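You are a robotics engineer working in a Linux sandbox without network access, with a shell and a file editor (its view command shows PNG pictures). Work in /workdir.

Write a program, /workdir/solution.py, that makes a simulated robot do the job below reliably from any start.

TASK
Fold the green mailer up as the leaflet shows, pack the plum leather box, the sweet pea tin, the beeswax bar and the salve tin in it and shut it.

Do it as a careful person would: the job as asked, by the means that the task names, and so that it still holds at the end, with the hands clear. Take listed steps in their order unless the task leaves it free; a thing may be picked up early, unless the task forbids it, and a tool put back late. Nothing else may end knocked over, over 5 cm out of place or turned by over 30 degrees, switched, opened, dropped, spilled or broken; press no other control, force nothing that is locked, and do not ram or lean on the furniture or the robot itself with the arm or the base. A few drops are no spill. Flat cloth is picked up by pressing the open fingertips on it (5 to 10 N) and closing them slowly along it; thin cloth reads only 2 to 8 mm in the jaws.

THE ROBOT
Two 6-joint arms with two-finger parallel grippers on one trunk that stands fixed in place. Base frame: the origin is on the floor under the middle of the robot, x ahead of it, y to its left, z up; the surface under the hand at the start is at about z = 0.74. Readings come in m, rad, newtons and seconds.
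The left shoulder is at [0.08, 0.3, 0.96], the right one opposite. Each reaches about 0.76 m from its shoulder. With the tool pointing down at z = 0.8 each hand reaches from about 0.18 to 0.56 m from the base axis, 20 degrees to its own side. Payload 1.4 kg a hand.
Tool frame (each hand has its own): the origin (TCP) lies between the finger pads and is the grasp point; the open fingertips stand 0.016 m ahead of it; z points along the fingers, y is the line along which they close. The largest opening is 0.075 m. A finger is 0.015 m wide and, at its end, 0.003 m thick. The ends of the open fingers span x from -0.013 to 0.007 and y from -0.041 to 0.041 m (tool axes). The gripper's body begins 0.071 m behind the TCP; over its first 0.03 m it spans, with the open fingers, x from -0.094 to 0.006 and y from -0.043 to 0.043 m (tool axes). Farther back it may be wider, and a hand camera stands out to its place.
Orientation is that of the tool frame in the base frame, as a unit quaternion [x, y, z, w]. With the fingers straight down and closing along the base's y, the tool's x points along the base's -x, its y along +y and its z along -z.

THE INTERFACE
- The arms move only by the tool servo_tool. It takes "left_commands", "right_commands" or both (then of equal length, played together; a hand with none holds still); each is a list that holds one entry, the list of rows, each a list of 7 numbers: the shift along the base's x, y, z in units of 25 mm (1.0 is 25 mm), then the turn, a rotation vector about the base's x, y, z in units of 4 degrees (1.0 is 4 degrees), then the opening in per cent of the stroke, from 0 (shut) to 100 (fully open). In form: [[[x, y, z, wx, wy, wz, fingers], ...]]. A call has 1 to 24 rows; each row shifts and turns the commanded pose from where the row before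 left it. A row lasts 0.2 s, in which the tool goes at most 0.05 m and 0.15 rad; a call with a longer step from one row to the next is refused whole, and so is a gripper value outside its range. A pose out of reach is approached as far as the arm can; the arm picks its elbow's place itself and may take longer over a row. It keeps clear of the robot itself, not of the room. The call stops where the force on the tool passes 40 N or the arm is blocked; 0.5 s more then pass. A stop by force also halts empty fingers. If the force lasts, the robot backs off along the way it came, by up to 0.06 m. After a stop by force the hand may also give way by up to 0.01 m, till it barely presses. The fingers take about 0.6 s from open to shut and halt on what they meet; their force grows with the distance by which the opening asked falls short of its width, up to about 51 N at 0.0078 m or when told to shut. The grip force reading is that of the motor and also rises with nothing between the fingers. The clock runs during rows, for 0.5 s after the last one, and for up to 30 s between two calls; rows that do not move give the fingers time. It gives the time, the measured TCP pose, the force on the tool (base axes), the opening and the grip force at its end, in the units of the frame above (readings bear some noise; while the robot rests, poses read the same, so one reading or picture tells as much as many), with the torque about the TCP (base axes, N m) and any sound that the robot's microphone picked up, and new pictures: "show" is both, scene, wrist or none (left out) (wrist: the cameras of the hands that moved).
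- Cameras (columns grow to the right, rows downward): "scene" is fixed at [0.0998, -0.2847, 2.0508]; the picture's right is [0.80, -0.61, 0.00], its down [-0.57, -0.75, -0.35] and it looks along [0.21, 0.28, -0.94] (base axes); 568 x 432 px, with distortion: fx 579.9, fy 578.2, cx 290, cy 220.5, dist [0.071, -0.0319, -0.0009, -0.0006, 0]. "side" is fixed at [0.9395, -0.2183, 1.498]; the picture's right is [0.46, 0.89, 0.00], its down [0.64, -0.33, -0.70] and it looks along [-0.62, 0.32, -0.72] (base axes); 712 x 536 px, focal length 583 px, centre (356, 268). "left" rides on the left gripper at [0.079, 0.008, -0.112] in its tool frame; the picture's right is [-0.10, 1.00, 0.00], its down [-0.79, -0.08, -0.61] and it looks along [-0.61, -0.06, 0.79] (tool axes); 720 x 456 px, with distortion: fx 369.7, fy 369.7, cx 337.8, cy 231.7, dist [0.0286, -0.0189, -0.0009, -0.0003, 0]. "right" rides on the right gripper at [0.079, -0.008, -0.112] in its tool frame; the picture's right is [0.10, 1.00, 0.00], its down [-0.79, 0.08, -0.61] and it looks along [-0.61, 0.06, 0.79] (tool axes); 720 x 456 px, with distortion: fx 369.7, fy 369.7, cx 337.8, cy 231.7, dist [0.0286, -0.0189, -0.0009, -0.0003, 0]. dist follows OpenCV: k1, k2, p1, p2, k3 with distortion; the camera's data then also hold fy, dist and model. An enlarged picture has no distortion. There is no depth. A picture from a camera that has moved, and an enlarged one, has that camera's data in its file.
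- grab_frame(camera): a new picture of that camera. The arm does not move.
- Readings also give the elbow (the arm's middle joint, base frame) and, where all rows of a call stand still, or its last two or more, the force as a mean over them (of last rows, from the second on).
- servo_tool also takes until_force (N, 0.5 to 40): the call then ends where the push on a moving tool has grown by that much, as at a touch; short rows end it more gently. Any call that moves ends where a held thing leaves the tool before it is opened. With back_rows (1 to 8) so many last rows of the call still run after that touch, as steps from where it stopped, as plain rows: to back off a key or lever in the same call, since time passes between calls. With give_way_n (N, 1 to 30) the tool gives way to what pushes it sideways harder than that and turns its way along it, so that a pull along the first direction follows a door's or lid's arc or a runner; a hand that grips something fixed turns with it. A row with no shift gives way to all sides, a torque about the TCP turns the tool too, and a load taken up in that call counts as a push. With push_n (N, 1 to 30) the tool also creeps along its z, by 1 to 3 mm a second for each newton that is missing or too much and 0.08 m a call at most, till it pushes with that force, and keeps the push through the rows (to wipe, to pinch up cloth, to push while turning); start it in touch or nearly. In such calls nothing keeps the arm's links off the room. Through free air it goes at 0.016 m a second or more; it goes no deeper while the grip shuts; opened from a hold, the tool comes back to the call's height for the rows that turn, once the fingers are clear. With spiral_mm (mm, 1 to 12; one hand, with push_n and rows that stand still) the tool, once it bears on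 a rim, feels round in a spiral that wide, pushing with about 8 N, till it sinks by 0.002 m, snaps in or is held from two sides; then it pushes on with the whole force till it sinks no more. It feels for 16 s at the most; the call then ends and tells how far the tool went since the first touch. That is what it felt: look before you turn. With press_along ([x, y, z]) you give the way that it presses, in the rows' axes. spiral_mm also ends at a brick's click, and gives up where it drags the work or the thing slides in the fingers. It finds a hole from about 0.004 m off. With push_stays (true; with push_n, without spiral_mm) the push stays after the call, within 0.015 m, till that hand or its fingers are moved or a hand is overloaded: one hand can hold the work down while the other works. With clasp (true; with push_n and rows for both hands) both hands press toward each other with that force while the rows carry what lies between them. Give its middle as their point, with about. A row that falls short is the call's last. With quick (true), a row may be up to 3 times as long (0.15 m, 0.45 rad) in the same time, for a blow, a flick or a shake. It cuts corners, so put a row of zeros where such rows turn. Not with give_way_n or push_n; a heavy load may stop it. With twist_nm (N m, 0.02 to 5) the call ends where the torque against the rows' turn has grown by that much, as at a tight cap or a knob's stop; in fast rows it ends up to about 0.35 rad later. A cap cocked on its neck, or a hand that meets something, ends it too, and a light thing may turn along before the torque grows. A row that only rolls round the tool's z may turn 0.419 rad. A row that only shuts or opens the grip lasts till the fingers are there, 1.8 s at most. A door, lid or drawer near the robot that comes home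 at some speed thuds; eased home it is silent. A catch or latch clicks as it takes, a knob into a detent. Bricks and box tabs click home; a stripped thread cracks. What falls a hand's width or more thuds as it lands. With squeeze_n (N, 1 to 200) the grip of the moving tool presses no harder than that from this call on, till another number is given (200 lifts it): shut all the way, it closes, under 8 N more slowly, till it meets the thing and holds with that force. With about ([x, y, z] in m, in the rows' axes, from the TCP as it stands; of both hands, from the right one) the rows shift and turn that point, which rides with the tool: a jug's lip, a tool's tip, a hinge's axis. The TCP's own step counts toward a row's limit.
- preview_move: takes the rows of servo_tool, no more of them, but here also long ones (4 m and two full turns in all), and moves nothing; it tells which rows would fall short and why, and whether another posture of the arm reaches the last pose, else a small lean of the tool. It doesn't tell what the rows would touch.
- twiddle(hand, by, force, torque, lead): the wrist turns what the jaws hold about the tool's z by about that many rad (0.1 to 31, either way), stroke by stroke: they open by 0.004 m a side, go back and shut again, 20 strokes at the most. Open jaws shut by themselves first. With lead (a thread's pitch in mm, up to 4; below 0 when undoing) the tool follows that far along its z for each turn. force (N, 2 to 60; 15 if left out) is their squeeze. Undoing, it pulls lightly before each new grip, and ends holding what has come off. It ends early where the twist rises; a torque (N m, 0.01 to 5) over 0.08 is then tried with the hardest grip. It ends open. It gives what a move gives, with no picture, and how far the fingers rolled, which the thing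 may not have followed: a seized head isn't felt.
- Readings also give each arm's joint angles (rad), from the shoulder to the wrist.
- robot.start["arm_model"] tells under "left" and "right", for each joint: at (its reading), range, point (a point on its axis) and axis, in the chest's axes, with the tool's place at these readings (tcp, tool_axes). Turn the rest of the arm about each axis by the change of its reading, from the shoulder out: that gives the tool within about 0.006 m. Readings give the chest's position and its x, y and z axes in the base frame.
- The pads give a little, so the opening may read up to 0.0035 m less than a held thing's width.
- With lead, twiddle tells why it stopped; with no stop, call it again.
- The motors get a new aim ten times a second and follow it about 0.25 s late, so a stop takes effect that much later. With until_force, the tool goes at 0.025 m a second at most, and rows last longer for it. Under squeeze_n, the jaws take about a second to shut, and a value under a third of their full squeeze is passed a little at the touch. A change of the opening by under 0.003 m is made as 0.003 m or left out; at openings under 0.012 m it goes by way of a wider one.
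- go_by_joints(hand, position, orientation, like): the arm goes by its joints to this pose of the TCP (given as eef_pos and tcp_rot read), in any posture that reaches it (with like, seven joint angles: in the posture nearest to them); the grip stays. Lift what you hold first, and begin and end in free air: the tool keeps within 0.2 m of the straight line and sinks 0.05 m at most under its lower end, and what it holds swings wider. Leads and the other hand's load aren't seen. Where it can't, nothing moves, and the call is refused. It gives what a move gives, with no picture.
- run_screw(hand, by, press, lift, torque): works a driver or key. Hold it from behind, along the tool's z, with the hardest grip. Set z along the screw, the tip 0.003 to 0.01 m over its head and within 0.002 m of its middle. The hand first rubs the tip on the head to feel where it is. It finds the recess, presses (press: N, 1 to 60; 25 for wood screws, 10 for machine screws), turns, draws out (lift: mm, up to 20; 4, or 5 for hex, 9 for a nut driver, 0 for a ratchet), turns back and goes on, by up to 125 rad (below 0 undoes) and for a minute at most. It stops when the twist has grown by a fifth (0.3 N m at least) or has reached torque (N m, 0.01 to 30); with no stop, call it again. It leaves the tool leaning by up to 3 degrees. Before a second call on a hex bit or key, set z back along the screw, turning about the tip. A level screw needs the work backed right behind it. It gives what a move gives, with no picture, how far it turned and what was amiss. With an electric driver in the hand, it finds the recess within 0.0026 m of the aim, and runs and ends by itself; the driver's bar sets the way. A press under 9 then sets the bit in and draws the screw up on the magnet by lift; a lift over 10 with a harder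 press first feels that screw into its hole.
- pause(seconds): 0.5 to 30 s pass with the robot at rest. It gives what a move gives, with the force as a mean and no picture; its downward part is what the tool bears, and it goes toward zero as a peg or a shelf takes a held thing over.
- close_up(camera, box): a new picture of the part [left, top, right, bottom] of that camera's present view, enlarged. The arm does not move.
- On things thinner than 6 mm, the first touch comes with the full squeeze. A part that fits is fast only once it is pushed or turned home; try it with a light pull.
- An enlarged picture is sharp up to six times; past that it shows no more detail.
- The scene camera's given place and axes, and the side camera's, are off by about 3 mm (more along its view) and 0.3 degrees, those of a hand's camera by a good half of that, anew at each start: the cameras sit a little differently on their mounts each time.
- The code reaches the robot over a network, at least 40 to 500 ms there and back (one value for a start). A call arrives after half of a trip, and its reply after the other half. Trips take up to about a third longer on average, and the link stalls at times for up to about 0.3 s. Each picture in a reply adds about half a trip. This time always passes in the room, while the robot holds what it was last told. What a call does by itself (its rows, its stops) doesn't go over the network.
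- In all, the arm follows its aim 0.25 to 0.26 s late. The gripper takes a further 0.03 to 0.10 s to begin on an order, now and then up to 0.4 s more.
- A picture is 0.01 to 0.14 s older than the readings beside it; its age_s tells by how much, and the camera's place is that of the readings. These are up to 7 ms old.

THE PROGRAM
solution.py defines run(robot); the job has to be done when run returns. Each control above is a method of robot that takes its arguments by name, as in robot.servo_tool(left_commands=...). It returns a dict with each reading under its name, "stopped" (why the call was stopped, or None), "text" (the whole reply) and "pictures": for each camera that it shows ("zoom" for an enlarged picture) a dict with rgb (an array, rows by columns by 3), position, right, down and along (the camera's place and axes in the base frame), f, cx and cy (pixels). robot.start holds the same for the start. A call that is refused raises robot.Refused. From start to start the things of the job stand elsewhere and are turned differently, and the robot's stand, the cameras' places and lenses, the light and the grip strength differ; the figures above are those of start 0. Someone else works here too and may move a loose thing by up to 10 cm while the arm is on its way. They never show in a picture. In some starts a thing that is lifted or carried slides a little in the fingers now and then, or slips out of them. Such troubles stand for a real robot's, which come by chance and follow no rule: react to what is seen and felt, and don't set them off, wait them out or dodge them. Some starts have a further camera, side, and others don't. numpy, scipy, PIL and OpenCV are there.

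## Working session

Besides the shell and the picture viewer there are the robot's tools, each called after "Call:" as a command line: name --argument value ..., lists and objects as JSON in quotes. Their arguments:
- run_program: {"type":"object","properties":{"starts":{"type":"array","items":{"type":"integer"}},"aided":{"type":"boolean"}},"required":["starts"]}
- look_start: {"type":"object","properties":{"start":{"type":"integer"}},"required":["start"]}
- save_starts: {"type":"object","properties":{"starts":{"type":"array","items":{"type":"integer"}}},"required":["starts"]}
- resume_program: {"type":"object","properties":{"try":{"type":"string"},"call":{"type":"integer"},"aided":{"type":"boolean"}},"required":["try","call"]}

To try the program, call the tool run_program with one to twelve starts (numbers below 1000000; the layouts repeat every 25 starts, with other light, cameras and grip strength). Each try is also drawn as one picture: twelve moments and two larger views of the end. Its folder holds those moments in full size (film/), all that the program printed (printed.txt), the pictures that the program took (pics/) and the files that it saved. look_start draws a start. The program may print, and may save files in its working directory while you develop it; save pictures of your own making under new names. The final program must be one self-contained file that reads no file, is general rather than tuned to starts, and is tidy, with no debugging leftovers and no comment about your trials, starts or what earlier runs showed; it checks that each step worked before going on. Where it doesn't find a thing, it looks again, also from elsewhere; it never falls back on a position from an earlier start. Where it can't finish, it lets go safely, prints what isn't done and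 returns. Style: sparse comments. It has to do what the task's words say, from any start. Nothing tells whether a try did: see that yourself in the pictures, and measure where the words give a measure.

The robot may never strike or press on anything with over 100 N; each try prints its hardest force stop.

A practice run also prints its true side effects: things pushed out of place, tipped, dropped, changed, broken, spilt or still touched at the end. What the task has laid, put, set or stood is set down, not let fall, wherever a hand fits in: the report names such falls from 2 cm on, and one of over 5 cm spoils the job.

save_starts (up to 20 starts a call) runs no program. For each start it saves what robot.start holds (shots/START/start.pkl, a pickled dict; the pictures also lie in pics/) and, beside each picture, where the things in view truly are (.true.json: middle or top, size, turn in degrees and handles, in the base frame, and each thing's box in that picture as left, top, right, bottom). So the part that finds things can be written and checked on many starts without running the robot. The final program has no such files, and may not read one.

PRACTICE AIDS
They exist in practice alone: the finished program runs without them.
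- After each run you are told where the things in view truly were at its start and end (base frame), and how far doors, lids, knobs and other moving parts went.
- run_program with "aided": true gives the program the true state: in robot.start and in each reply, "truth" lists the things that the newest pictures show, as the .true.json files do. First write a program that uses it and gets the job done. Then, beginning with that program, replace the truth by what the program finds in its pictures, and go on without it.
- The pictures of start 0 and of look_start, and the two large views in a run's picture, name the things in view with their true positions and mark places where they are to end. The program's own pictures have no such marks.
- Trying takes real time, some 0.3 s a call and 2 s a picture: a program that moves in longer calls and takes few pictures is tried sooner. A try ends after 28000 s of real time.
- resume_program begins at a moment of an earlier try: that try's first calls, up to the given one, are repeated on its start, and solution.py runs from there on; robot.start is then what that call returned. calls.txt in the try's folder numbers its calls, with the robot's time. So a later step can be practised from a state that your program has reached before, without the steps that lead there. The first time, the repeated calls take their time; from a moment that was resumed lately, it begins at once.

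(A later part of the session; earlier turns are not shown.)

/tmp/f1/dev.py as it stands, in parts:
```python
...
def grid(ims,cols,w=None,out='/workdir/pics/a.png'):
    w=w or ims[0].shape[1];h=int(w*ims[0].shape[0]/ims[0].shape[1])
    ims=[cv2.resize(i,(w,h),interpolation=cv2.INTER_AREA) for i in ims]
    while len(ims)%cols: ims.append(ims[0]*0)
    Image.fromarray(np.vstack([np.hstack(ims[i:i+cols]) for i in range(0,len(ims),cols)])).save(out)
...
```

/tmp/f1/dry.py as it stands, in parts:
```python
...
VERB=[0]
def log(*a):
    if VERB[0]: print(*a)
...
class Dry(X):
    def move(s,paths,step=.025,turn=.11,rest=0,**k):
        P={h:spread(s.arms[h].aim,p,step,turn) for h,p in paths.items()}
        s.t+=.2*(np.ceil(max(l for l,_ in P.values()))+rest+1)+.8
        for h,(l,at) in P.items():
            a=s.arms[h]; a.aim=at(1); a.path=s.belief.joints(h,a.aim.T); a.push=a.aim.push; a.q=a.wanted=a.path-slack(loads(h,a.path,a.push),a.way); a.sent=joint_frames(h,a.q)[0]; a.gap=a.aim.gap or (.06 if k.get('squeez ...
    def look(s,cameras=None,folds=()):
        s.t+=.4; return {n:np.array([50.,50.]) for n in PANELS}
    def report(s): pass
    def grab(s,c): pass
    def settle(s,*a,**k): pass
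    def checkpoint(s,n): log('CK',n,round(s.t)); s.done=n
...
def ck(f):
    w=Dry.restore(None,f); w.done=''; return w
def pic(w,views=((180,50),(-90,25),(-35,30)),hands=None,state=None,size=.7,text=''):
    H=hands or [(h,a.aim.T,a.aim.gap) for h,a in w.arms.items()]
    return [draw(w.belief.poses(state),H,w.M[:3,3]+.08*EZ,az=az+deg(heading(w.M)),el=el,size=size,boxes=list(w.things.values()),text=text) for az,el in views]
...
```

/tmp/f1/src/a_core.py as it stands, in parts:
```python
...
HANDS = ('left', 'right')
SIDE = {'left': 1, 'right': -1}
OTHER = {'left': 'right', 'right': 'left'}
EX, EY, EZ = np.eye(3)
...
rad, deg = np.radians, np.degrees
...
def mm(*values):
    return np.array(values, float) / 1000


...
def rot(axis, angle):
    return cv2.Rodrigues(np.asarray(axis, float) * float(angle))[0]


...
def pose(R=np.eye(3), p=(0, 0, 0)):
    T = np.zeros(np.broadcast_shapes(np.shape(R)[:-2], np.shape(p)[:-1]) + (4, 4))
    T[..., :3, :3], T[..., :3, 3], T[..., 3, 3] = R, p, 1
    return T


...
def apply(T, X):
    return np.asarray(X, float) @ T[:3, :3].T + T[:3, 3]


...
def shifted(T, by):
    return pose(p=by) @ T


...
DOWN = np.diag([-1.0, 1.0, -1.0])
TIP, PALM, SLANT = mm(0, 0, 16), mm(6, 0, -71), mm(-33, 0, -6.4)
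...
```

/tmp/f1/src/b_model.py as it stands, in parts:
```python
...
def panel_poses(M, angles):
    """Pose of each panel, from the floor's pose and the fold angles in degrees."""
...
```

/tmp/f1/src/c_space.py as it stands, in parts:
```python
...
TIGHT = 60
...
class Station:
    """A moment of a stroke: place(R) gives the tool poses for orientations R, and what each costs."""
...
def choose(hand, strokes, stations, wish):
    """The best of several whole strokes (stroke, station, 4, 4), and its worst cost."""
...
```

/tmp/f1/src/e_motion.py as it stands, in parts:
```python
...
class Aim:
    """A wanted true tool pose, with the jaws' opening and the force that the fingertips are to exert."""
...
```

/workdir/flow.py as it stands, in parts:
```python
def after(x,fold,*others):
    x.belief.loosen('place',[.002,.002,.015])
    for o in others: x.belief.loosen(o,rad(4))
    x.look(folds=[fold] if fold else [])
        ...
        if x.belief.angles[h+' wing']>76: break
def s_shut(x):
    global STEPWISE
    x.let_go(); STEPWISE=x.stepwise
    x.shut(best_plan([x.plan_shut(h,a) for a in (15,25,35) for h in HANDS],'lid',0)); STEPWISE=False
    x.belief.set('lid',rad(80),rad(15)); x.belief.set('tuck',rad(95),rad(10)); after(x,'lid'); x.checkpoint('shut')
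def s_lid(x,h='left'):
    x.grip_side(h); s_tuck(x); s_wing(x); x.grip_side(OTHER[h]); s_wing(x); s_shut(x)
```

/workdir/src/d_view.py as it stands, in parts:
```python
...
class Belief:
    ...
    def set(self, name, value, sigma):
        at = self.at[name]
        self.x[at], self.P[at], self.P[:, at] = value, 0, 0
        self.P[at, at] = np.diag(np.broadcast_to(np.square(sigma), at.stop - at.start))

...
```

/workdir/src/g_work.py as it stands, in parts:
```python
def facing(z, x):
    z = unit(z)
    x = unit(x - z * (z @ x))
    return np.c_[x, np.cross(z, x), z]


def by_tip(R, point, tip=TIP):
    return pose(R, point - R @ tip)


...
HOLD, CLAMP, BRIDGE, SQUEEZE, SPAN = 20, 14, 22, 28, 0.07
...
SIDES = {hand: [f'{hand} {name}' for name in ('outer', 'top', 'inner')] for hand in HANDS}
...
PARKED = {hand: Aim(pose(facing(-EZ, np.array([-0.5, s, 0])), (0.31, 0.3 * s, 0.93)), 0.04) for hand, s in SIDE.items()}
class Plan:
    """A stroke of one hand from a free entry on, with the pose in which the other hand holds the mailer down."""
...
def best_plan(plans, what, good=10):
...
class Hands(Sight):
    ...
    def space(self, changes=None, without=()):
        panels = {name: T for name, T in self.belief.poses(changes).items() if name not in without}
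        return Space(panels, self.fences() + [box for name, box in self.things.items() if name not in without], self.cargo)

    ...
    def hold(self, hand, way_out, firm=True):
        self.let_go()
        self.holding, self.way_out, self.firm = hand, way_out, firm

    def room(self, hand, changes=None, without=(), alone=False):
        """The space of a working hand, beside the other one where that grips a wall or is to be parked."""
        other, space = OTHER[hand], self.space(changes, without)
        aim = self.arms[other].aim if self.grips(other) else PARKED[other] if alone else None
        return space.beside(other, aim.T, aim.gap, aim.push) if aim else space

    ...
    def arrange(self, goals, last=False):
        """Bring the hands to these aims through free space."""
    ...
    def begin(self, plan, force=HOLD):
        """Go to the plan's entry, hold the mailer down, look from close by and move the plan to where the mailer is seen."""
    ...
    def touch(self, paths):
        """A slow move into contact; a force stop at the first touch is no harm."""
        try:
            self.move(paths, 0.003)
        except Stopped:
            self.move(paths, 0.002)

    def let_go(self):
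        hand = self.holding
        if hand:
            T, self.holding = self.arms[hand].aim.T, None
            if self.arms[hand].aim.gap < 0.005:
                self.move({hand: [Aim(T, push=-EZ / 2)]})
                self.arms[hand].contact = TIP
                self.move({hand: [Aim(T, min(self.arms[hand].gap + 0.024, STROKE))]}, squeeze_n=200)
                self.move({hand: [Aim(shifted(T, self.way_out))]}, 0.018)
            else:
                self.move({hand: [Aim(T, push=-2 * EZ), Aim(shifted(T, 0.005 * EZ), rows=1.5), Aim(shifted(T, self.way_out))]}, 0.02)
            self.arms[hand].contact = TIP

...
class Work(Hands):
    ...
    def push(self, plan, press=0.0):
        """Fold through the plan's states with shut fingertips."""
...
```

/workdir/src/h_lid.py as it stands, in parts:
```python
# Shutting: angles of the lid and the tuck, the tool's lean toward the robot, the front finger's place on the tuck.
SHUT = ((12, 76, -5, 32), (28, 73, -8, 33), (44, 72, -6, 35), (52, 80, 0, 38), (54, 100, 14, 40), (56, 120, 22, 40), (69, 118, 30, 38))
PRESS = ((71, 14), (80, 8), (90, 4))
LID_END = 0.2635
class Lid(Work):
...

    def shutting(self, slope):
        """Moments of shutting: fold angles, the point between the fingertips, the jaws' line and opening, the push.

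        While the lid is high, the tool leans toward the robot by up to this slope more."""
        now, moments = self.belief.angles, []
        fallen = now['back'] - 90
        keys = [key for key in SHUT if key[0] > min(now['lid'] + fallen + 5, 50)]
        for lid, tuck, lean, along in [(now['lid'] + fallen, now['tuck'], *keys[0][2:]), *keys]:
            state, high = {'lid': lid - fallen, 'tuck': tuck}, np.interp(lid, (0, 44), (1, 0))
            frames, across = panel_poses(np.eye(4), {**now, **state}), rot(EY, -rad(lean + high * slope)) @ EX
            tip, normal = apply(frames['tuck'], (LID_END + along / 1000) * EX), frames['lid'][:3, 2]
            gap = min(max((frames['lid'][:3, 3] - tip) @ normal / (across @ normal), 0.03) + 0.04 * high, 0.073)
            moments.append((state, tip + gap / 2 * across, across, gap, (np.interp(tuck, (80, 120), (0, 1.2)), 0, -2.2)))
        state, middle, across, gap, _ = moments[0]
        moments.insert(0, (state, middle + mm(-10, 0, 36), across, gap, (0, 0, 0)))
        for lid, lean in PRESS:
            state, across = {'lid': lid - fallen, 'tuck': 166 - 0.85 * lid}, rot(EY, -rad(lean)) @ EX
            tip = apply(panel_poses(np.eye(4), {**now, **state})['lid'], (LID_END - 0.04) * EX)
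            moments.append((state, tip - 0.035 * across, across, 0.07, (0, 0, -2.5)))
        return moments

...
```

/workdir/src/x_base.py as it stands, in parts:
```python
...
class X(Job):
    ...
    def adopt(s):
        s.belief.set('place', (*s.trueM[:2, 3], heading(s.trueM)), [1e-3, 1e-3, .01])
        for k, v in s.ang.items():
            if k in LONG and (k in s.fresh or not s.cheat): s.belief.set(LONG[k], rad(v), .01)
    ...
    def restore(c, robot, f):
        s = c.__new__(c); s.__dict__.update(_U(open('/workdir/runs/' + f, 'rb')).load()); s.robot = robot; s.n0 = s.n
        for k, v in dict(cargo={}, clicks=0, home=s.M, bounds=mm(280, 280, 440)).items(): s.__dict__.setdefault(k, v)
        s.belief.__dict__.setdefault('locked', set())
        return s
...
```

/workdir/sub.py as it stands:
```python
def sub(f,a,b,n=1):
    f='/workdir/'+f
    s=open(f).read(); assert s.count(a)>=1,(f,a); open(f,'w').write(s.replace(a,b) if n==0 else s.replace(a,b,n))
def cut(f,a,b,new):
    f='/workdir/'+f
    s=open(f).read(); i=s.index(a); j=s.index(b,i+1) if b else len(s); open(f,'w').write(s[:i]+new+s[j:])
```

Call:
resume_program --try "039_start22" --call 432 --aided true

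```text
start 22: the program ran to its end; ended at 971 s after 99 calls; force stops 0; side effects: gift box flap is still touched; picture: runs/040_start22/film.png
truly, at the start (base frame, m): green mailer middle [0.38, -0.007, 0.741], turned -89.0 degrees; plum leather box middle [0.399, -0.413, 0.749], turned -32.0 degrees; green mailer inside top [0.384, -0.007, 0.743], turned -89.0 degrees; sweet pea tin middle [0.583, 0.227, 0.748], turned -30.0 degrees; beeswax bar middle [0.361, 0.309, 0.748], turned 30.0 degrees; salve tin middle [0.517, -0.389, 0.749], turned -178.0 degrees; green mailer left front ear middle [0.278, 0.126, 0.741], turned to -0.0 degrees (shut 90.0, open 0.0); green mailer right inner wall middle [0.385, -0.224, 0.741], turned to 0.0 degrees (shut 90.0, open 0.0); green mailer right wall top middle [0.384, -0.187, 0.741], turned to 0.0 degrees (shut 90.0, open 0.0); green mailer left outer wall middle [0.377, 0.135, 0.741], turned to 0.0 degrees (shut 90.0, open 0.0); green mailer right outer wall middle [0.383, -0.15, 0.741], turned to 0.0 degrees (shut 90.0, open 0.0); green mailer right front ear middle [0.284, -0.144, 0.741], turned to -0.0 degrees (shut 90.0, open 0.0); green mailer left wall top middle [0.376, 0.173, 0.741], turned to 0.0 degrees (shut 90.0, open 0.0); green mailer left inner wall middle [0.375, 0.21, 0.741], turned to 0.0 degrees (shut 90.0, open 0.0); green mailer front wall middle [0.28, -0.009, 0.741], turned to 0.0 degrees (shut 90.0, open 0.0); green mailer right back ear middle [0.482, -0.14, 0.741], turned to 0.0 degrees (shut 90.0, open 0.0)
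truly, at the end (base frame, m): green mailer middle [0.437, -0.02, 0.741], turned -91.0 degrees; plum leather box middle [0.433, -0.086, 0.752], turned -7.0 degrees; green mailer inside top [0.441, -0.02, 0.743], turned -91.0 degrees; sweet pea tin middle [0.579, 0.282, 0.748], turned -33.0 degrees; beeswax bar middle [0.44, 0.061, 0.751], turned -7.0 degrees; salve tin middle [0.466, -0.015, 0.752], turned -91.0 degrees; green mailer tuck flap middle [0.367, -0.018, 0.877], turned to 51.1 degrees (shut 90.0, open 0.0); green mailer lid middle [0.449, -0.02, 0.847], turned to 53.1 degrees (shut 90.0, open 0.0); green mailer front wall middle [0.37, -0.018, 0.775], turned to 89.5 degrees (shut 90.0, open 0.0); green mailer right lid wing middle [0.431, -0.114, 0.827], turned to 96.5 degrees (shut 90.0, open 0.0); green mailer right wall top middle [0.434, -0.125, 0.81], turned to 89.3 degrees (shut 90.0, open 0.0); green mailer left lid wing middle [0.436, 0.074, 0.827], turned to 96.5 degrees (shut 90.0, open 0.0); green mailer right inner wall middle [0.434, -0.121, 0.776], turned to 90.1 degrees (shut 90.0, open 0.0); green mailer right outer wall middle [0.434, -0.129, 0.776], turned to 89.6 degrees (shut 90.0, open 0.0); green mailer left wall top middle [0.44, 0.085, 0.81], turned to 88.9 degrees (shut 90.0, open 0.0); green mailer right back ear middle [0.47, -0.126, 0.774], turned to 89.6 degrees (shut 90.0, open 0.0)
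truly, parts that move: green mailer left front ear turns from 90 (shut) to 0 (open) degrees: -0 at the start, -0 to 89.8 on the way, 89.6 at the end; green mailer right inner wall turns from 90 (shut) to 0 (open) degrees: 0 at the start, 0 to 103.2 on the way, 90.1 at the end; green mailer right wall top turns from 90 (shut) to 0 (open) degrees: 0 at the start, 0 to 90.5 on the way, 89.3 at the end; green mailer left outer wall turns from 90 (shut) to 0 (open) degrees: 0 at the start, 0 to 90.2 on the way, 89.6 at the end; green mailer right outer wall turns from 90 (shut) to 0 (open) degrees: 0 at the start, 0 to 90.1 on the way, 89.6 at the end; green mailer right front ear turns from 90 (shut) to 0 (open) degrees: -0 at the start, -0 to 89.7 on the way, 89.6 at the end; green mailer left wall top turns from 90 (shut) to 0 (open) degrees: 0 at the start, 0 to 90.6 on the way, 88.9 at the end; green mailer left inner wall turns from 90 (shut) to 0 (open) degrees: 0 at the start, 0 to 90.5 on the way, 90.5 at the end
```

```bash
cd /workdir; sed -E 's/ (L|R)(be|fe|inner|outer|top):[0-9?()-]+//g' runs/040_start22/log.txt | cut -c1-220
```

```text
   wing left 0 (36, 0)
433 812s l [122, 144, 119] e[-1, 1, -4] F[0, 0, 1] g66  
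   LOOK [88, 81] 434 812s dM [0.2, 0.6] 0.3  back:89 front:89 lid:-6?(-0) tuck:51?
435 814s l [105, 144, 123] e[1, 1, 0] F[8, 0, -1] g66  
436 816s l [86, 143, 121] e[-2, 0, -2] F[8, 0, -2] g65  
   MID 437 816s dM [-0.8, 0.6] 0.3  Lwing:12(-0) back:90 front:89 lid:-6?(-0) tuck:51?
      force left [-2.2 -0.8 -0.8] ff [-2.4 -0.5 -0.2]
438 818s l [76, 142, 119] e[-1, 1, -2] F[8, 3, -2] g65  
   MID 439 818s dM [-1.8, 0.5] 0.3  Lwing:21(-0) back:90? front:89 lid:-6?(-0) tuck:51?
      force left [-2.8 -1.5 -0.8] ff [-2.3 -1.1 -0.3]
440 821s l [65, 136, 118] e[-3, 0, -3] F[7, 5, -2] g66  
   MID 441 821s dM [-1.8, 0.5] 0.3  Lwing:37(-0) back:90? front:89 lid:-6?(-0) tuck:51?
      force left [-1.4 -2.2 -0.8] ff [-2.  -1.7 -0.2]
442 823s l [58, 126, 118] e[-4, -3, -2] F[7, 4, -2] g66  
   MID 443 823s dM [-1.8, 0.5] 0.3  Lwing:54(-0) back:90? front:89? lid:-6?(-0) tuck:51?
      force left [-1.2 -1.3 -0.3] ff [-1.7 -2.2 -0.1]
444 825s l [53, 116, 120] e[-4, -4, -1] F[6, 3, -2] g66  
   MID 445 825s dM [-1.8, 0.5] 0.3  Lwing:70(-0) back:90? front:89? lid:-6?(-0) tuck:51?
      force left [-0.9 -1.3  0. ] ff [-1.1 -2.7 -0.1]
446 828s l [49, 105, 120] e[-5, -3, -2] F[4, 3, -1] g66  
   MID 447 828s dM [-1.8, 0.5] 0.3  Lwing:85(-0) back:90? front:89 lid:-6?(-0) tuck:51?
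      force left [-0.  -1.7 -0. ] ff [-0.5 -3.  -0. ]
448 830s l [50, 93, 122] e[-5, -4, -1] F[4, 3, -3] g66  
   MID 449 830s dM [-1.8, -0.5] 0.3  Lwing:101(-0) back:90? front:89? tuck:51?
      force left [ 0.9 -1.8 -0.1] ff [ 0.2 -3.1 -0. ]
450 832s l [60, 83, 127] e[0, -4, 2] F[-5, 2, 1] g66  
   MID 451 832s dM [-1.8, -0.5] 0.3  Lwing:117(-0) back:90? front:89 lid:-2 tuck:51?
      force left [ 0.5 -1.6 -0.3] ff [ 1.  -3.1 -0. ]
452 834s l [66, 74, 127] e[1, -3, 1] F[-6, 2, 2] g66  
   MID 453 834s dM [-1.8, -0.5] 0.3  Lwing:130(-0) back:90? front:89 lid:-2(-0) tuck:51
      force left [ 1.8 -2.1 -0.4] ff [ 1.7 -2.8 -0.1]
454 837s l [77, 66, 128] e[4, -2, 2] F[-4, 3, 2] g66  
   MID 455 837s dM [-1.8, -0.5] 0.3  Lwing:146(-0) back:90? front:89 lid:-4(-0) tuck:51
      force left [ 1.6 -1.5 -0.4] ff [ 2.4 -2.4 -0.2]
456 842s l [74, 65, 126] e[1, -4, 1] F[0, 0, 2] g9  
   MID 457 842s dM [-0.8, 0.6] 0.3  Lwing:172(-0) back:90? front:89 lid:-2 tuck:51
458 846s l [72, 130, 124] e[0, 1, -2] F[-4, 0, 2] g66  
   LOOK [584, 498] 462 846s dM [0.0, 0.3] -0.0  Lwing:97 back:90? front:89 lid:-2? tuck:51?
CHECKPOINT leftwing 462 t=845.7 05:10:09 cpu 6
463 853s r [-14, -106, 39] e[-1, -1, -3] F[0, 1, 1] g9  
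464 855s r [-14, -106, 39] e[-2, -1, -3] F[1, 1, -1] g33  
465 856s r [-12, -105, 95] e[0, 0, 3] F[-1, 0, -3] g33  
   astride left 0 (58, 0)
466 864s l [-17, 78, 141] e[-17, -26, 49] F[-2, 1, 2] g36 r [-85, -267, 167] e[1, 15, -7] F[0, 0, -3] g40  
467 865s l [2, 102, 95] e[2, -2, 3] F[-2, 1, 2] g36 r [-87, -282, 176] e[-1, 0, 2] F[0, 1, -1] g40  
   LOOK [84, 64] 468 865s dM [0.4, -1.6] 0.1  Lwing:97 back:89 front:90 lid:-1 tuck:51
469 868s l [-2, 106, 40] e[-1, 1, -2] F[0, 0, 3] g36  
470 871s l [-2, 107, 39] e[-2, 2, -3] F[1, 0, 3] g9  
471 873s l [2, 105, 44] e[2, -2, 2] F[-1, -2, 15] g9  
   wing right 0 (36, 0)
472 879s r [135, -208, 164] e[9, -65, 43] F[-9, 2, 0] g66  
473 881s r [126, -143, 120] e[1, 0, 0] F[7, -4, -2] g66  
   LOOK [88, 79] 474 881s dM [0.2, 0.3] 0.1  Lwing:97 back:89 front:90 lid:-1 tuck:51
475 884s r [108, -142, 120] e[0, 1, -1] F[7, -2, 0] g66  
476 888s r [81, -70, 126] e[4, -1, 1] F[-7, -2, 1] g66  
   MID 477 888s dM [0.2, 0.3] 0.1 tilt1 Lwing:97 Rwing:144(-0) back:89 front:90 lid:-3(-1) tuck:51?
      force right [ 1.7  2.6 -0.3] ff [ 2.4  2.4 -0.3]
478 893s r [77, -67, 126] e[1, 2, 0] F[-5, 0, 2] g12  
   MID 479 893s dM [1.2, 0.4] 0.1  Lwing:97 Rwing:172(-0) back:89? front:90? lid:-3 tuck:51
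480 898s r [75, -130, 124] e[-1, -1, -2] F[-5, 1, 1] g66  
   LOOK [590, 494] 484 898s dM [-0.4, 0.1] 0.1  Lwing:97 Rwing:97 back:89? front:90 lid:-3?(-1) tuck:51?
CHECKPOINT rightwing 484 t=897.6 05:14:52 cpu 10
485 903s l [-2, 105, 40] e[-1, 0, -2] F[0, -1, -1] g9  
486 905s l [-2, 104, 39] e[-2, -1, -2] F[1, -2, -1] g33  
487 907s l [-2, 104, 90] e[-1, -1, -1] F[-1, 2, -3] g33  
   shut left 15 1 (40, 30, 0, 1) [70, 70, 61, 52, 53, 63, 54, 44, 46, 70, 70, 70]
   shut right 15 1 (0, 30, 0, -1) [70, 70, 61, 52, 53, 63, 54, 44, 46, 70, 70, 70]
   shut left 25 1 (0, 20, 10, 1) [70, 70, 61, 51, 53, 63, 54, 44, 46, 70, 70, 70]
   shut right 25 0 (20, 10, 0, -1) [70, 70, 61, 51, 53, 63, 54, 44, 46, 70, 70, 70]
   shut left 35 0 (0, 10, 10, 1) [70, 70, 62, 50, 53, 63, 54, 44, 46, 70, 70, 70]
   shut right 35 0 (20, 10, 0, -1) [70, 70, 62, 50, 53, 63, 54, 44, 46, 70, 70, 70]
488 916s l [-37, 207, 117] e[62, -110, -60] F[0, 0, -3] g39 r [18, -167, 160] e[-55, -155, -111] F[4, 1, 1] g70  
489 921s l [-110, 316, 173] e[-1, 1, -1] F[0, -1, -3] g39 r [74, -13, 270] e[1, 1, 0] F[-7, -5, -5] g70  
   LOOK [119, 111] 490 921s dM [0.9, 0.5] 0.2  Lwing:97 Rwing:97 back:89 front:90 lid:-1 tuck:51
491 924s r [83, -15, 244] e[1, -1, -1] F[7, 7, 3] g70  
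492 925s r [82, -16, 230] e[-1, -2, -4] F[2, 3, 0] g70  
   MID 494 925s dM [0.9, 0.5] 0.2  Lwing:97 Rwing:97 back:89 front:90? tuck:54(50)
      force right [ 0.6  0.4 -1.9] ff [ 0.   0.  -2.2]
495 929s r [42, -17, 209] e[3, -3, 3] F[6, 2, 5] g63  
   MID 497 929s dM [0.9, 0.5] 0.2  Lwing:97 Rwing:97 back:91(89) front:90? lid:12(-1) tuck:66(50)
      force right [ 0.1  0.5 -2.3] ff [ 0.   0.  -2.2]
498 933s r [4, -16, 180] e[4, 1, 1] F[-5, -6, -1] g51  
   MID 500 933s dM [0.9, 0.5] 0.2  Lwing:97 Rwing:97 back:91(89) front:90 lid:28(-1) tuck:69(50)
      force right [ 0.1  0.1 -4.9] ff [ 0.   0.  -2.2]
501 937s r [-29, -18, 143] e[-1, 1, -2] F[1, 1, 4] g54  
   MID 503 937s dM [0.9, 0.5] 0.2  Lwing:96 Rwing:97 back:91(89) front:90 lid:46(-1) tuck:66(50)
      force right [ 0.4 -0.2 -3.2] ff [ 0.   0.  -2.2]
504 940s r [-38, -19, 122] e[-5, 1, -2] F[4, 4, 2] g63  
   MID 506 940s dM [0.9, 0.5] 0.2  Lwing:96 Rwing:96 back:91(89) front:90 lid:56(-1) tuck:66(50)
      force right [ 1.1 -0.3 -1.5] ff [ 0.   0.  -2.2]
507 944s r [-32, -19, 114] e[-2, 1, -3] F[5, 4, 1] g53  
   MID 509 944s dM [18.9, 1.2] 1.2  Lwing:96 Rwing:96 back:91(89) front:90 lid:62(-1) tuck:68(50)
      force right [ 0.9 -0.1 -1.1] ff [ 0.6  0.  -2.2]
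510 947s r [-22, -20, 108] e[1, 0, -1] F[3, 4, 0] g44  
   MID 512 947s dM [35.9, 1.9] 2.2  Lwing:96 Rwing:96 back:91?(89) front:90 lid:65(-1) tuck:67(50)
      force right [ 0.7  0.2 -0.1] ff [ 1.2  0.  -2.2]
513 950s r [-28, -19, 87] e[2, 0, -2] F[3, 4, 0] g44  
   MID 515 950s dM [37.9, 2.0] 2.2  Lwing:96 Rwing:96 back:91?(89) front:90 lid:75(-1) tuck:62(50)
      force right [-0.1 -0.  -0.2] ff [ 1.1  0.  -2.2]
516 954s r [-46, -22, 89] e[4, -2, -2] F[-3, -4, 0] g70  
   MID 518 954s dM [33.0, 0.8] 1.2  Lwing:96 Rwing:96 back:91?(89) front:90 lid:74(-1) tuck:51
      force right [-0.8  0.5 -1.5] ff [ 0.   0.  -2.5]
519 957s r [-50, -22, 82] e[5, -1, 1] F[-4, -4, 2] g70  
   MID 521 957s dM [33.0, 0.8] 1.2  Lwing:96 Rwing:96 back:91?(89) front:90 lid:80(-1) tuck:51
      force right [-0.5  0.5 -3. ] ff [ 0.   0.  -2.5]
522 960s r [-50, -22, 82] e[6, -1, 14] F[-5, -3, 9] g70  
   MID 524 960s dM [33.0, 0.8] 1.2  Lwing:96 Rwing:97 back:91?(89) front:90 lid:80(-1) tuck:51
      force right [ 0.   0.5 -9.7] ff [ 0.   0.  -2.5]
525 964s r [-49, -22, 83] e[7, -2, 15] F[-4, 0, 17] g70  
   MID 526 964s dM [33.0, 0.8] 1.2  Lwing:96 Rwing:97 back:91?(89) front:90 lid:80(-1) tuck:51
527 968s r [-54, -20, 140] e[3, 0, 2] F[-1, 0, -2] g70  
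   LOOK [357, 108] 531 968s dM [38.6, 0.6] 0.7  Lwing:96 Rwing:96 back:91?(89) front:90 lid:53(26) tuck:51(72)
CHECKPOINT shut 531 t=968.0 05:20:23 cpu 19
Traceback (most recent call last):
  File "solution.py", line 1945, in run
    try: f(robot)
         ~^^^^^^^
  File "solution.py", line 2042, in run
    x.stepwise=True; s_wing(x); x.stepwise=False; x.grip_side('left'); s_wing(x); x.stepwise=True; s_shut(x); x.arrange(PARKED); x.look(); x.checkpoint('end')
                                                                                                              ~~~~~~~~~^^^^^^^^
  File "solution.py", line 1174, in arrange
    self.arrange({hand: PARKED[hand] for hand in HANDS if hand in goals or not self.grips(hand)}, True)
    ~~~~~~~~~~~~^^^^^^^^^^^^^^^^^^^^^^^^^^^^^^^^^^^^^^^^^^^^^^^^^^^^^^^^^^^^^^^^^^^^^^^^^^^^^^^^^^^^^^^
  File "solution.py", line 1173, in arrange
    raise Failure('there is no clear way for the hands')
<run_path>.Failure: there is no clear way for the hands

END 05:20:27 cpu 22
```

View /workdir/runs/040_start22/film.png

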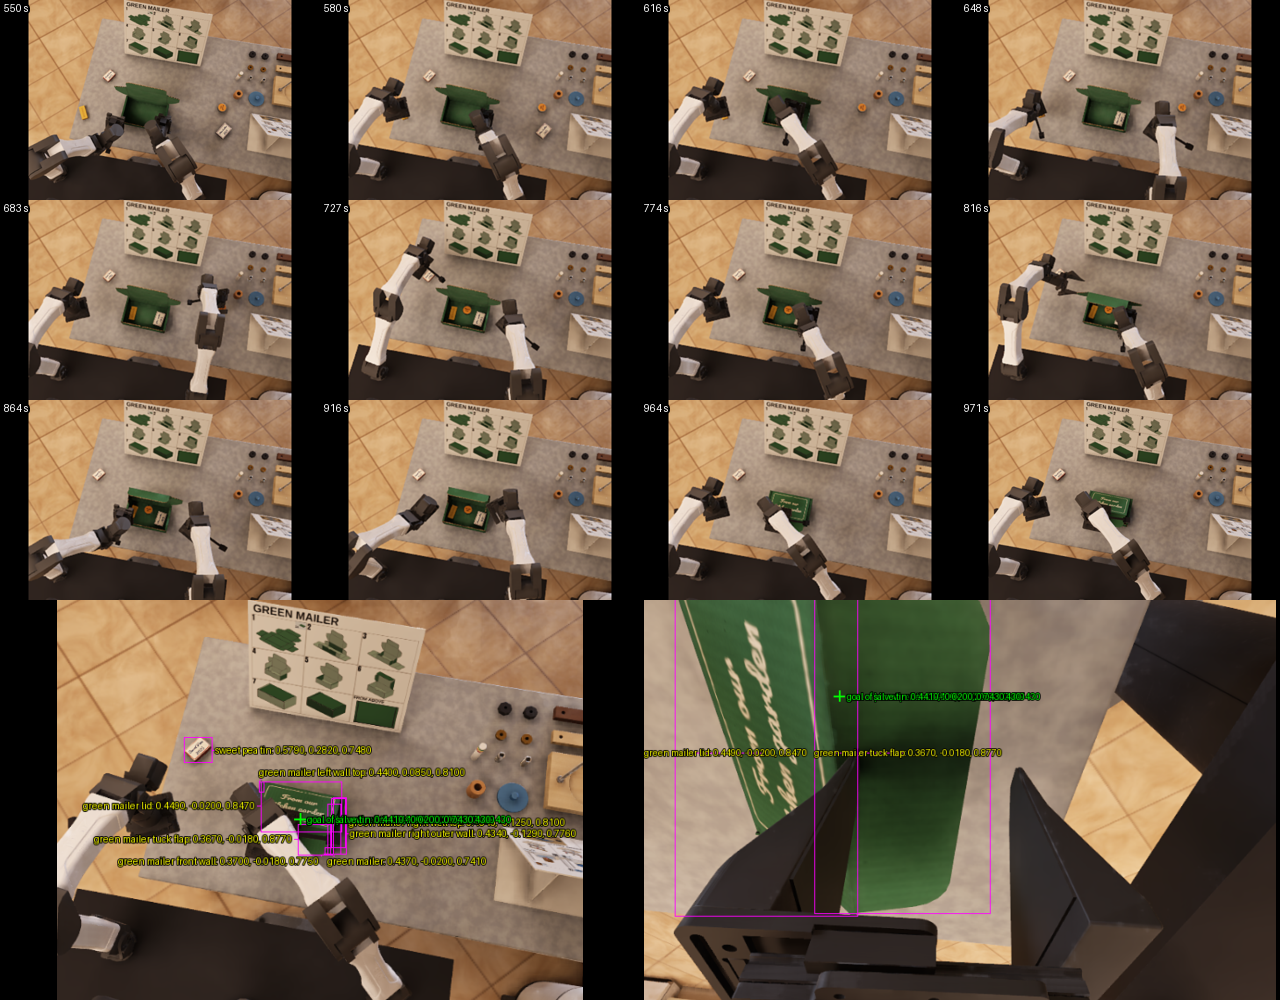

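```bash
cd /workdir
cat > /tmp/e1.py <<'EOF'
from sub import *
sub('src/h_lid.py',"SHUT = ((12, 76, -5, 32), (28, 73, -8, 33), (44, 72, -6, 35), (52, 80, 0, 38), (54, 100, 14, 40), (56, 120, 22, 40), (69, 118, 30, 38))",
"SHUT = ((12, 70, -5, 32), (28, 70, -8, 33), (44, 70, -6, 35), (51, 80, 0, 38), (53, 98, 14, 40), (54, 116, 22, 40), (70, 114, 30, 38))")
cut('src/h_lid.py','    def shutting(',None,'''    def plan_backstop(self, hand):
        """The shut fingers set on the table with their straight edge along the back wall."""
        s, options = SIDE[hand], list(product((45, 50, 55, 60), (30, 40, 50, 60), (1, 4)))
        poses = self.belief.M @ np.array([by_tip(rot(EZ, -s * rad(swing)) @ rot(EX, -s * rad(lean)) @ DOWN, mm(74, s * y, 2.5)) for lean, y, swing in options])
        strokes = np.stack([pose(p=self.belief.M[:3, :3] @ mm(22, s * 10, 25)) @ poses, poses], 1)
        stations = [Station(self.room(hand, alone=True)), Station(self.space(None, ['back', 'lid', 'floor', f'{hand} back ear', *SIDES[hand]]), 0, -CLAMP * EZ)]
        best, worst = choose(hand, strokes, stations, [((y - 30) / 10) ** 2 + swing / 2 for _, y, swing in options])
        log('   backstop', hand, round(worst), options[best])
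        if worst < TIGHT:
            return Plan(worst, hand, Aim(strokes[best, 0], 0), [Aim(poses[best], 0)])

    def backstop(self, plan):
        hand, (aim,) = plan.hand, self.begin(plan)
        out = self.belief.M[:3, 0]
        self.move({hand: [Aim(shifted(aim.T, 0.008 * (out + EZ)))]}, 0.012)
        self.settle([hand], 0.003)
        self.touch({hand: [Aim(shifted(aim.T, 0.003 * EZ)), Aim(aim.T, 0, -2 * EZ, 2), Aim(aim.T, 0, -CLAMP * EZ)]})
        self.hold(hand, 0.025 * (out + EZ))

    def shutting(self, slope):
        """Moments of shutting: fold angles, the point between the fingertips, the jaws' line and opening, the push.

        While the lid is high, the tool leans toward the robot by up to this slope more."""
        now, moments = self.belief.angles, []
        fallen = now['back'] - 90
        keys = [key for key in SHUT if key[0] > min(now['lid'] + fallen + 5, 50)]
        for lid, tuck, lean, along in [(now['lid'] + fallen, now['tuck'], *keys[0][2:]), *keys]:
            state, high = {'lid': lid - fallen, 'tuck': tuck}, np.interp(lid, (0, 44), (1, 0))
            frames, across = panel_poses(np.eye(4), {**now, **state}), rot(EY, -rad(lean + high * slope)) @ EX
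            tip, normal = apply(frames['tuck'], (LID_END + along / 1000) * EX), frames['lid'][:3, 2]
            gap = min(max((frames['lid'][:3, 3] - tip) @ normal / (across @ normal), 0.03) + 0.04 * high, 0.073)
            moments.append((state, tip + gap / 2 * across, across, gap, (np.interp(tuck, (70, 98), (0, 3.2)), 0, -2.2)))
        state, middle, across, gap, _ = moments[0]
        moments.insert(0, (state, middle + mm(-10, 0, 36), across, gap, (0, 0, 0)))
        for lid, lean in PRESS:
            state, across = {'lid': lid - fallen, 'tuck': 166 - 0.85 * lid}, rot(EY, -rad(lean)) @ EX
            tip = apply(panel_poses(np.eye(4), {**now, **state})['lid'], (LID_END - 0.04) * EX)
            moments.append((state, tip - 0.035 * across, across, 0.07, (0, 0, -2.5)))
        return moments

    def plan_shut(self, hand, slope):
        """One finger leads the lid down while the other bends the tuck in behind the front wall."""
        M, s, moments = self.belief.M, SIDE[hand], self.shutting(slope)
        options, strokes = list(product((-35, -20, 0), (0, 10, 20, 30), (0, 10, 20), (1, -1))), []
        for y, first, last, sign in options:
            rolls = np.interp([state['lid'] for state, *_ in moments], (0, 50), (first, last))
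            strokes.append([M @ by_tip(rot(across, -s * rad(roll)) @ facing(np.cross(EY, across), sign * EY), middle + mm(0, s * y, 0),
                                       TIP + (0.006 * s * sign * min(roll / 8, 1), 0, 0)) for (_, middle, across, _, _), roll in zip(moments, rolls)])
        stations = [Station(self.room(hand, state, alone=True), gap, M[:3, :3] @ push) for state, _, _, gap, push in moments]
        wish = [((y + 35) / 10) ** 2 + (first / 15) ** 2 + (last / 8) ** 2 + (slope / 15) ** 2 for y, first, last, _ in options]
        best, worst = choose(hand, np.array(strokes), stations, wish)
        log('   shut', hand, slope, round(worst), options[best], [round(1000 * station.gap) for station in stations])
        if worst < TIGHT:
            entry, *path = (Aim(T, station.gap, station.push) for T, station in zip(strokes[best], stations))
            return Plan(worst + wish[best], hand, entry, path)

    def shut(self, plan):
        hand, path = plan.hand, self.begin(plan)
        *lower, bent, inside = path[:-len(PRESS)]
        self.move({hand: [Aim(shifted(path[0].T, 0.012 * EZ), path[0].gap)]}, 0.012)
        self.move({hand: lower[:-1]}, 0.008, 0.06)
        self.report()
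        lead = np.zeros(3)
        for aim in (lower[-1], bent, bent, inside):
            self.move({hand: [Aim(shifted(aim.T, lead), aim.gap, aim.push)]}, 0.006, 0.05)
            lead = np.clip(lead + 0.8 * (aim.T - self.arms[hand].T)[:3, 3], -0.01, 0.01)
            log('      lead', (lead @ self.belief.M[:3, :3] * 1000).round(1))
            self.grab(hand)
            self.report()
        for aim in path[-len(PRESS):]:
            self.move({hand: [aim]}, 0.008, 0.06)
            self.report()
        T = path[-1].T
        self.move({hand: [Aim(T, push=-12 * EZ, rows=4)]}, rest=2)
        self.report()
        self.move({hand: [Aim(T, push=-2 * EZ, rows=2), Aim(shifted(T, 0.02 * EZ), rows=4)]}, 0.012)
        self.report()
        self.move({hand: [Aim(shifted(T, 0.09 * EZ))]}, 0.012)
''')
sub('src/g_work.py',"""            if self.arms[hand].aim.gap < 0.005:""","""            if self.arms[hand].aim.gap < 0.001 < self.arms[hand].gap:""")
cut('flow.py','def s_shut(','def s_lid(','''def s_shut(x,hands=HANDS):
    x.let_go(); x.backstop(best_plan([x.plan_backstop(h) for h in hands],'back',0)); h=OTHER[x.holding]
    x.shut(best_plan([x.plan_shut(h,a) for a in (15,25,35)],'lid',0))
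    x.belief.set('lid',rad(88),rad(15)); x.belief.set('tuck',rad(90),rad(5)); after(x,'lid'); x.checkpoint('shut')
''')
EOF
PYTHONPATH=. python3 /tmp/e1.py
cat > exp.py <<'EOF'
@guard
def run(robot):
    x=X.restore(robot,'040_start22/ck_rightwing.pkl')
    s_shut(x); x.adopt(); x.arrange(PARKED); x.look(); x.checkpoint('end')
EOF
cat > t9.py <<'EOF'
from dry import *
VERB[0]=1
w=ck('040_start22/ck_rightwing.pkl'); w.let_go()
w.backstop(best_plan([w.plan_backstop(h) for h in HANDS],'back',0)); b=w.holding; h=OTHER[b]
p=best_plan([w.plan_shut(h,a) for a in (15,25,35)],'lid',0)
ims=[]; S=[m[0] for m in w.shutting(15)][1:]
for k in (0,6,7,9):
    H=[(h,p.path[k].T,p.path[k].gap),(b,w.arms[b].aim.T,0)]
    ims+=pic(w,views=((180,85),(-90*SIDE[h],3),(180,10)),hands=H,state=S[k],size=.55,text=str(k))
grid(ims,3)
w=ck('040_start22/ck_rightwing.pkl'); s_shut(w); w.arrange(PARKED); print(w.t)
EOF
python3 t9.py; ./mk.sh flow.py exp.py
```

```text
   backstop left 0 (55, 60, 1)
   backstop right 0 (55, 60, 1)
   shut right 15 0 (-20, 30, 10, -1) [70, 70, 60, 52, 53, 61, 53, 45, 48, 70, 70, 70]
   shut right 25 0 (-35, 20, 10, -1) [70, 70, 60, 50, 53, 61, 53, 45, 48, 70, 70, 70]
   shut right 35 0 (-35, 10, 10, -1) [70, 70, 60, 49, 53, 61, 53, 45, 48, 70, 70, 70]
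   backstop left 0 (55, 60, 1)
   backstop right 0 (55, 60, 1)
   shut right 15 0 (-20, 30, 10, -1) [70, 70, 60, 52, 53, 61, 53, 45, 48, 70, 70, 70]
   shut right 25 0 (-35, 20, 10, -1) [70, 70, 60, 50, 53, 61, 53, 45, 48, 70, 70, 70]
   shut right 35 0 (-35, 10, 10, -1) [70, 70, 60, 49, 53, 61, 53, 45, 48, 70, 70, 70]
      lead [0. 0. 0.]
      lead [0.  0.1 0. ]
      lead [0.  0.1 0. ]
      lead [0.  0.1 0. ]
CK shut 942
949.6000000000001
```

View /workdir/pics/a.png

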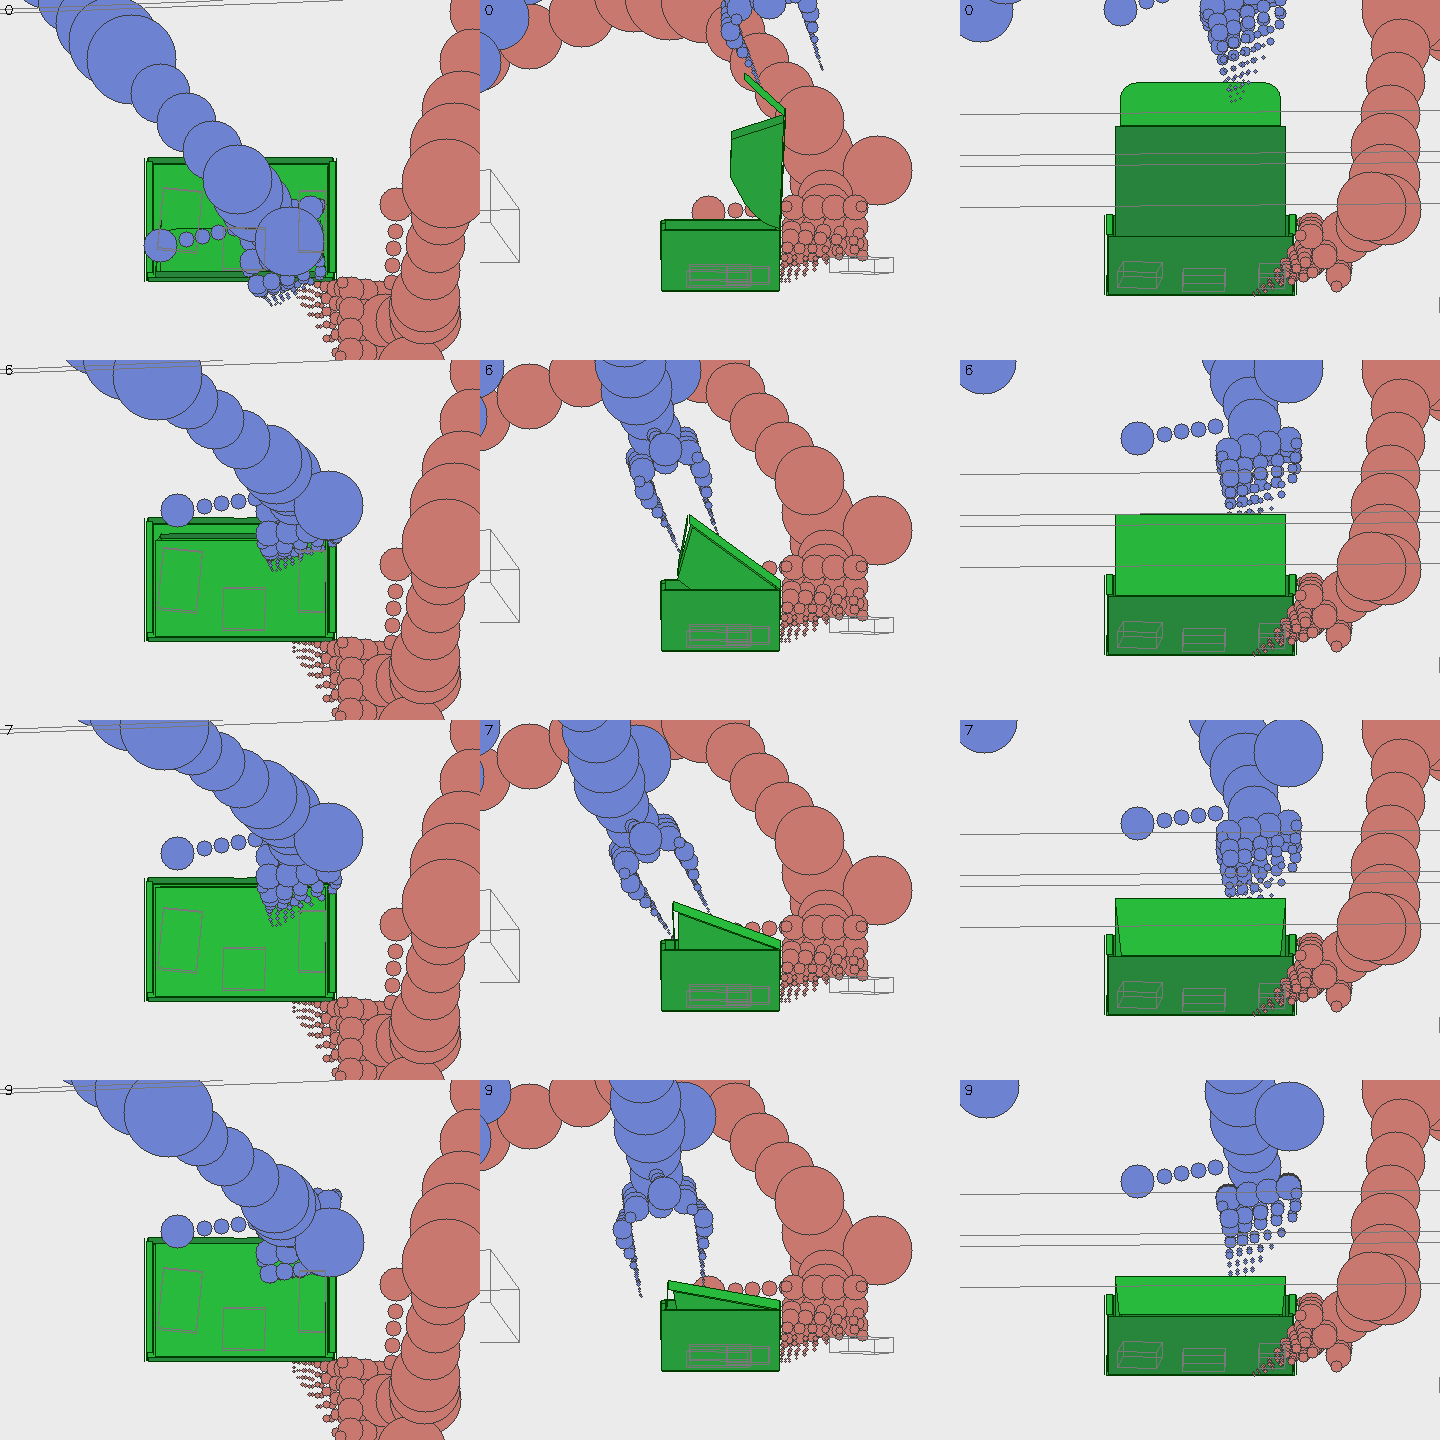

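```bash
cd /workdir; python3 - <<'EOF'
from sub import *
sub('src/g_work.py',"""            if self.arms[hand].aim.gap < 0.001 < self.arms[hand].gap:""","""            if self.arms[hand].aim.gap < 0.005:""")
sub('src/h_lid.py',"[Station(self.room(hand, alone=True)), Station(self.space(None, ['back', 'lid', 'floor', f'{hand} back ear', *SIDES[hand]]), 0, -CLAMP * EZ)]","[Station(self.room(hand, alone=True), gap), Station(self.space(None, ['back', 'lid', 'floor', f'{hand} back ear', *SIDES[hand]]), gap, -CLAMP * EZ)]")
sub('src/h_lid.py',"s, options = SIDE[hand], list(product((45, 50, 55, 60), (30, 40, 50, 60), (1, 4)))","s, gap, options = SIDE[hand], 0.006, list(product((45, 50, 55, 60), (30, 40, 50, 60), (1, 4)))")
sub('src/h_lid.py',"mm(74, s * y, 2.5))","mm(74, s * y, 4.7))")
sub('src/h_lid.py',"Aim(strokes[best, 0], 0), [Aim(poses[best], 0)])","Aim(strokes[best, 0], gap), [Aim(poses[best], gap)])")
sub('src/h_lid.py',"Aim(aim.T, 0, -2 * EZ, 2), Aim(aim.T, 0, -CLAMP * EZ)]","Aim(aim.T, push=-2 * EZ, rows=2), Aim(aim.T, push=-CLAMP * EZ)]")
sub('src/h_lid.py',"product((-35, -20, 0),","product((-50, -35, -20, 0),")
sub('src/h_lid.py',"((y + 35) / 10) ** 2","((y + 50) / 10) ** 2")
EOF
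python3 t9.py | tail -12; ./mk.sh flow.py exp.py
```

```text
   shut left 35 0 (-50, 20, 20, 1) [70, 70, 60, 49, 53, 61, 53, 45, 48, 70, 70, 70]
   backstop left 0 (60, 50, 1)
   backstop right 0 (60, 50, 1)
   shut left 15 401 (-35, 20, 0, -1) [70, 70, 60, 52, 53, 61, 53, 45, 48, 70, 70, 70]
   shut left 25 0 (-50, 30, 20, 1) [70, 70, 60, 50, 53, 61, 53, 45, 48, 70, 70, 70]
   shut left 35 0 (-50, 20, 20, 1) [70, 70, 60, 49, 53, 61, 53, 45, 48, 70, 70, 70]
      lead [ 0. -0.  0.]
      lead [ 0.  -0.1  0. ]
      lead [ 0.  -0.1  0. ]
      lead [ 0.  -0.1  0. ]
CK shut 941
947.4000000000002
```

Call:
resume_program --try "040_start22" --call 484 --aided true

```text
start 22: the program ran to its end; ended at 977 s after 45 calls; force stops 0; side effects: none; picture: runs/041_start22/film.png
truly, at the start (base frame, m): green mailer middle [0.38, -0.007, 0.741], turned -89.0 degrees; plum leather box middle [0.399, -0.413, 0.749], turned -32.0 degrees; green mailer inside top [0.384, -0.007, 0.743], turned -89.0 degrees; sweet pea tin middle [0.583, 0.227, 0.748], turned -30.0 degrees; beeswax bar middle [0.361, 0.309, 0.748], turned 30.0 degrees; salve tin middle [0.517, -0.389, 0.749], turned -178.0 degrees; green mailer left front ear middle [0.278, 0.126, 0.741], turned to -0.0 degrees (shut 90.0, open 0.0); green mailer right inner wall middle [0.385, -0.224, 0.741], turned to 0.0 degrees (shut 90.0, open 0.0); green mailer right wall top middle [0.384, -0.187, 0.741], turned to 0.0 degrees (shut 90.0, open 0.0); green mailer left outer wall middle [0.377, 0.135, 0.741], turned to 0.0 degrees (shut 90.0, open 0.0); green mailer right outer wall middle [0.383, -0.15, 0.741], turned to 0.0 degrees (shut 90.0, open 0.0); green mailer right front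 ear middle [0.284, -0.144, 0.741], turned to -0.0 degrees (shut 90.0, open 0.0); green mailer left wall top middle [0.376, 0.173, 0.741], turned to 0.0 degrees (shut 90.0, open 0.0); green mailer left inner wall middle [0.375, 0.21, 0.741], turned to 0.0 degrees (shut 90.0, open 0.0); green mailer front wall middle [0.28, -0.009, 0.741], turned to 0.0 degrees (shut 90.0, open 0.0); green mailer right back ear middle [0.482, -0.14, 0.741], turned to 0.0 degrees (shut 90.0, open 0.0)
truly, at the end (base frame, m): green mailer middle [0.403, -0.018, 0.741], turned -93.0 degrees; plum leather box middle [0.397, -0.084, 0.752], turned -9.0 degrees; green mailer inside top [0.407, -0.019, 0.743], turned -93.0 degrees; sweet pea tin middle [0.579, 0.282, 0.748], turned -33.0 degrees; salve tin middle [0.432, -0.015, 0.752], turned -93.0 degrees; green mailer right wall top middle [0.397, -0.124, 0.81], turned to 89.3 degrees (shut 90.0, open 0.0); green mailer right lid wing middle [0.396, -0.112, 0.795], turned to 96.5 degrees (shut 90.0, open 0.0); green mailer right outer wall middle [0.397, -0.127, 0.776], turned to 89.6 degrees (shut 90.0, open 0.0); green mailer right inner wall middle [0.398, -0.12, 0.776], turned to 90.1 degrees (shut 90.0, open 0.0); green mailer left wall top middle [0.409, 0.087, 0.81], turned to 88.9 degrees (shut 90.0, open 0.0); green mailer left front ear middle [0.372, 0.088, 0.774], turned to 89.6 degrees (shut 90.0, open 0.0); green mailer left outer wall middle [0.409, 0.09, 0.776], turned to 89.6 degrees (shut 90.0, open 0.0); green mailer left lid wing middle [0.406, 0.076, 0.795], turned to 96.5 degrees (shut 90.0, open 0.0); green mailer left inner wall middle [0.408, 0.083, 0.776], turned to 90.5 degrees (shut 90.0, open 0.0); green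 mailer tuck flap middle [0.341, -0.015, 0.799], turned to 96.7 degrees (shut 90.0, open 0.0); green mailer lid middle [0.406, -0.019, 0.82], turned to 81.2 degrees (shut 90.0, open 0.0)
truly, parts that move: green mailer left front ear turns from 90 (shut) to 0 (open) degrees: -0 at the start, -0 to 89.6 on the way, 89.6 at the end; green mailer right inner wall turns from 90 (shut) to 0 (open) degrees: 0 at the start, 0 to 90.1 on the way, 90.1 at the end; green mailer right wall top turns from 90 (shut) to 0 (open) degrees: 0 at the start, 0 to 90.5 on the way, 89.3 at the end; green mailer left outer wall turns from 90 (shut) to 0 (open) degrees: 0 at the start, 0 to 90.2 on the way, 89.6 at the end; green mailer right outer wall turns from 90 (shut) to 0 (open) degrees: 0 at the start, 0 to 90.1 on the way, 89.6 at the end; green mailer right front ear turns from 90 (shut) to 0 (open) degrees: -0 at the start, -0 to 89.7 on the way, 89.6 at the end; green mailer left wall top turns from 90 (shut) to 0 (open) degrees: 0 at the start, 0 to 90.2 on the way, 88.9 at the end; green mailer left inner wall turns from 90 (shut) to 0 (open) degrees: 0 at the start, 0 to 90.5 on the way, 90.5 at the end
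```

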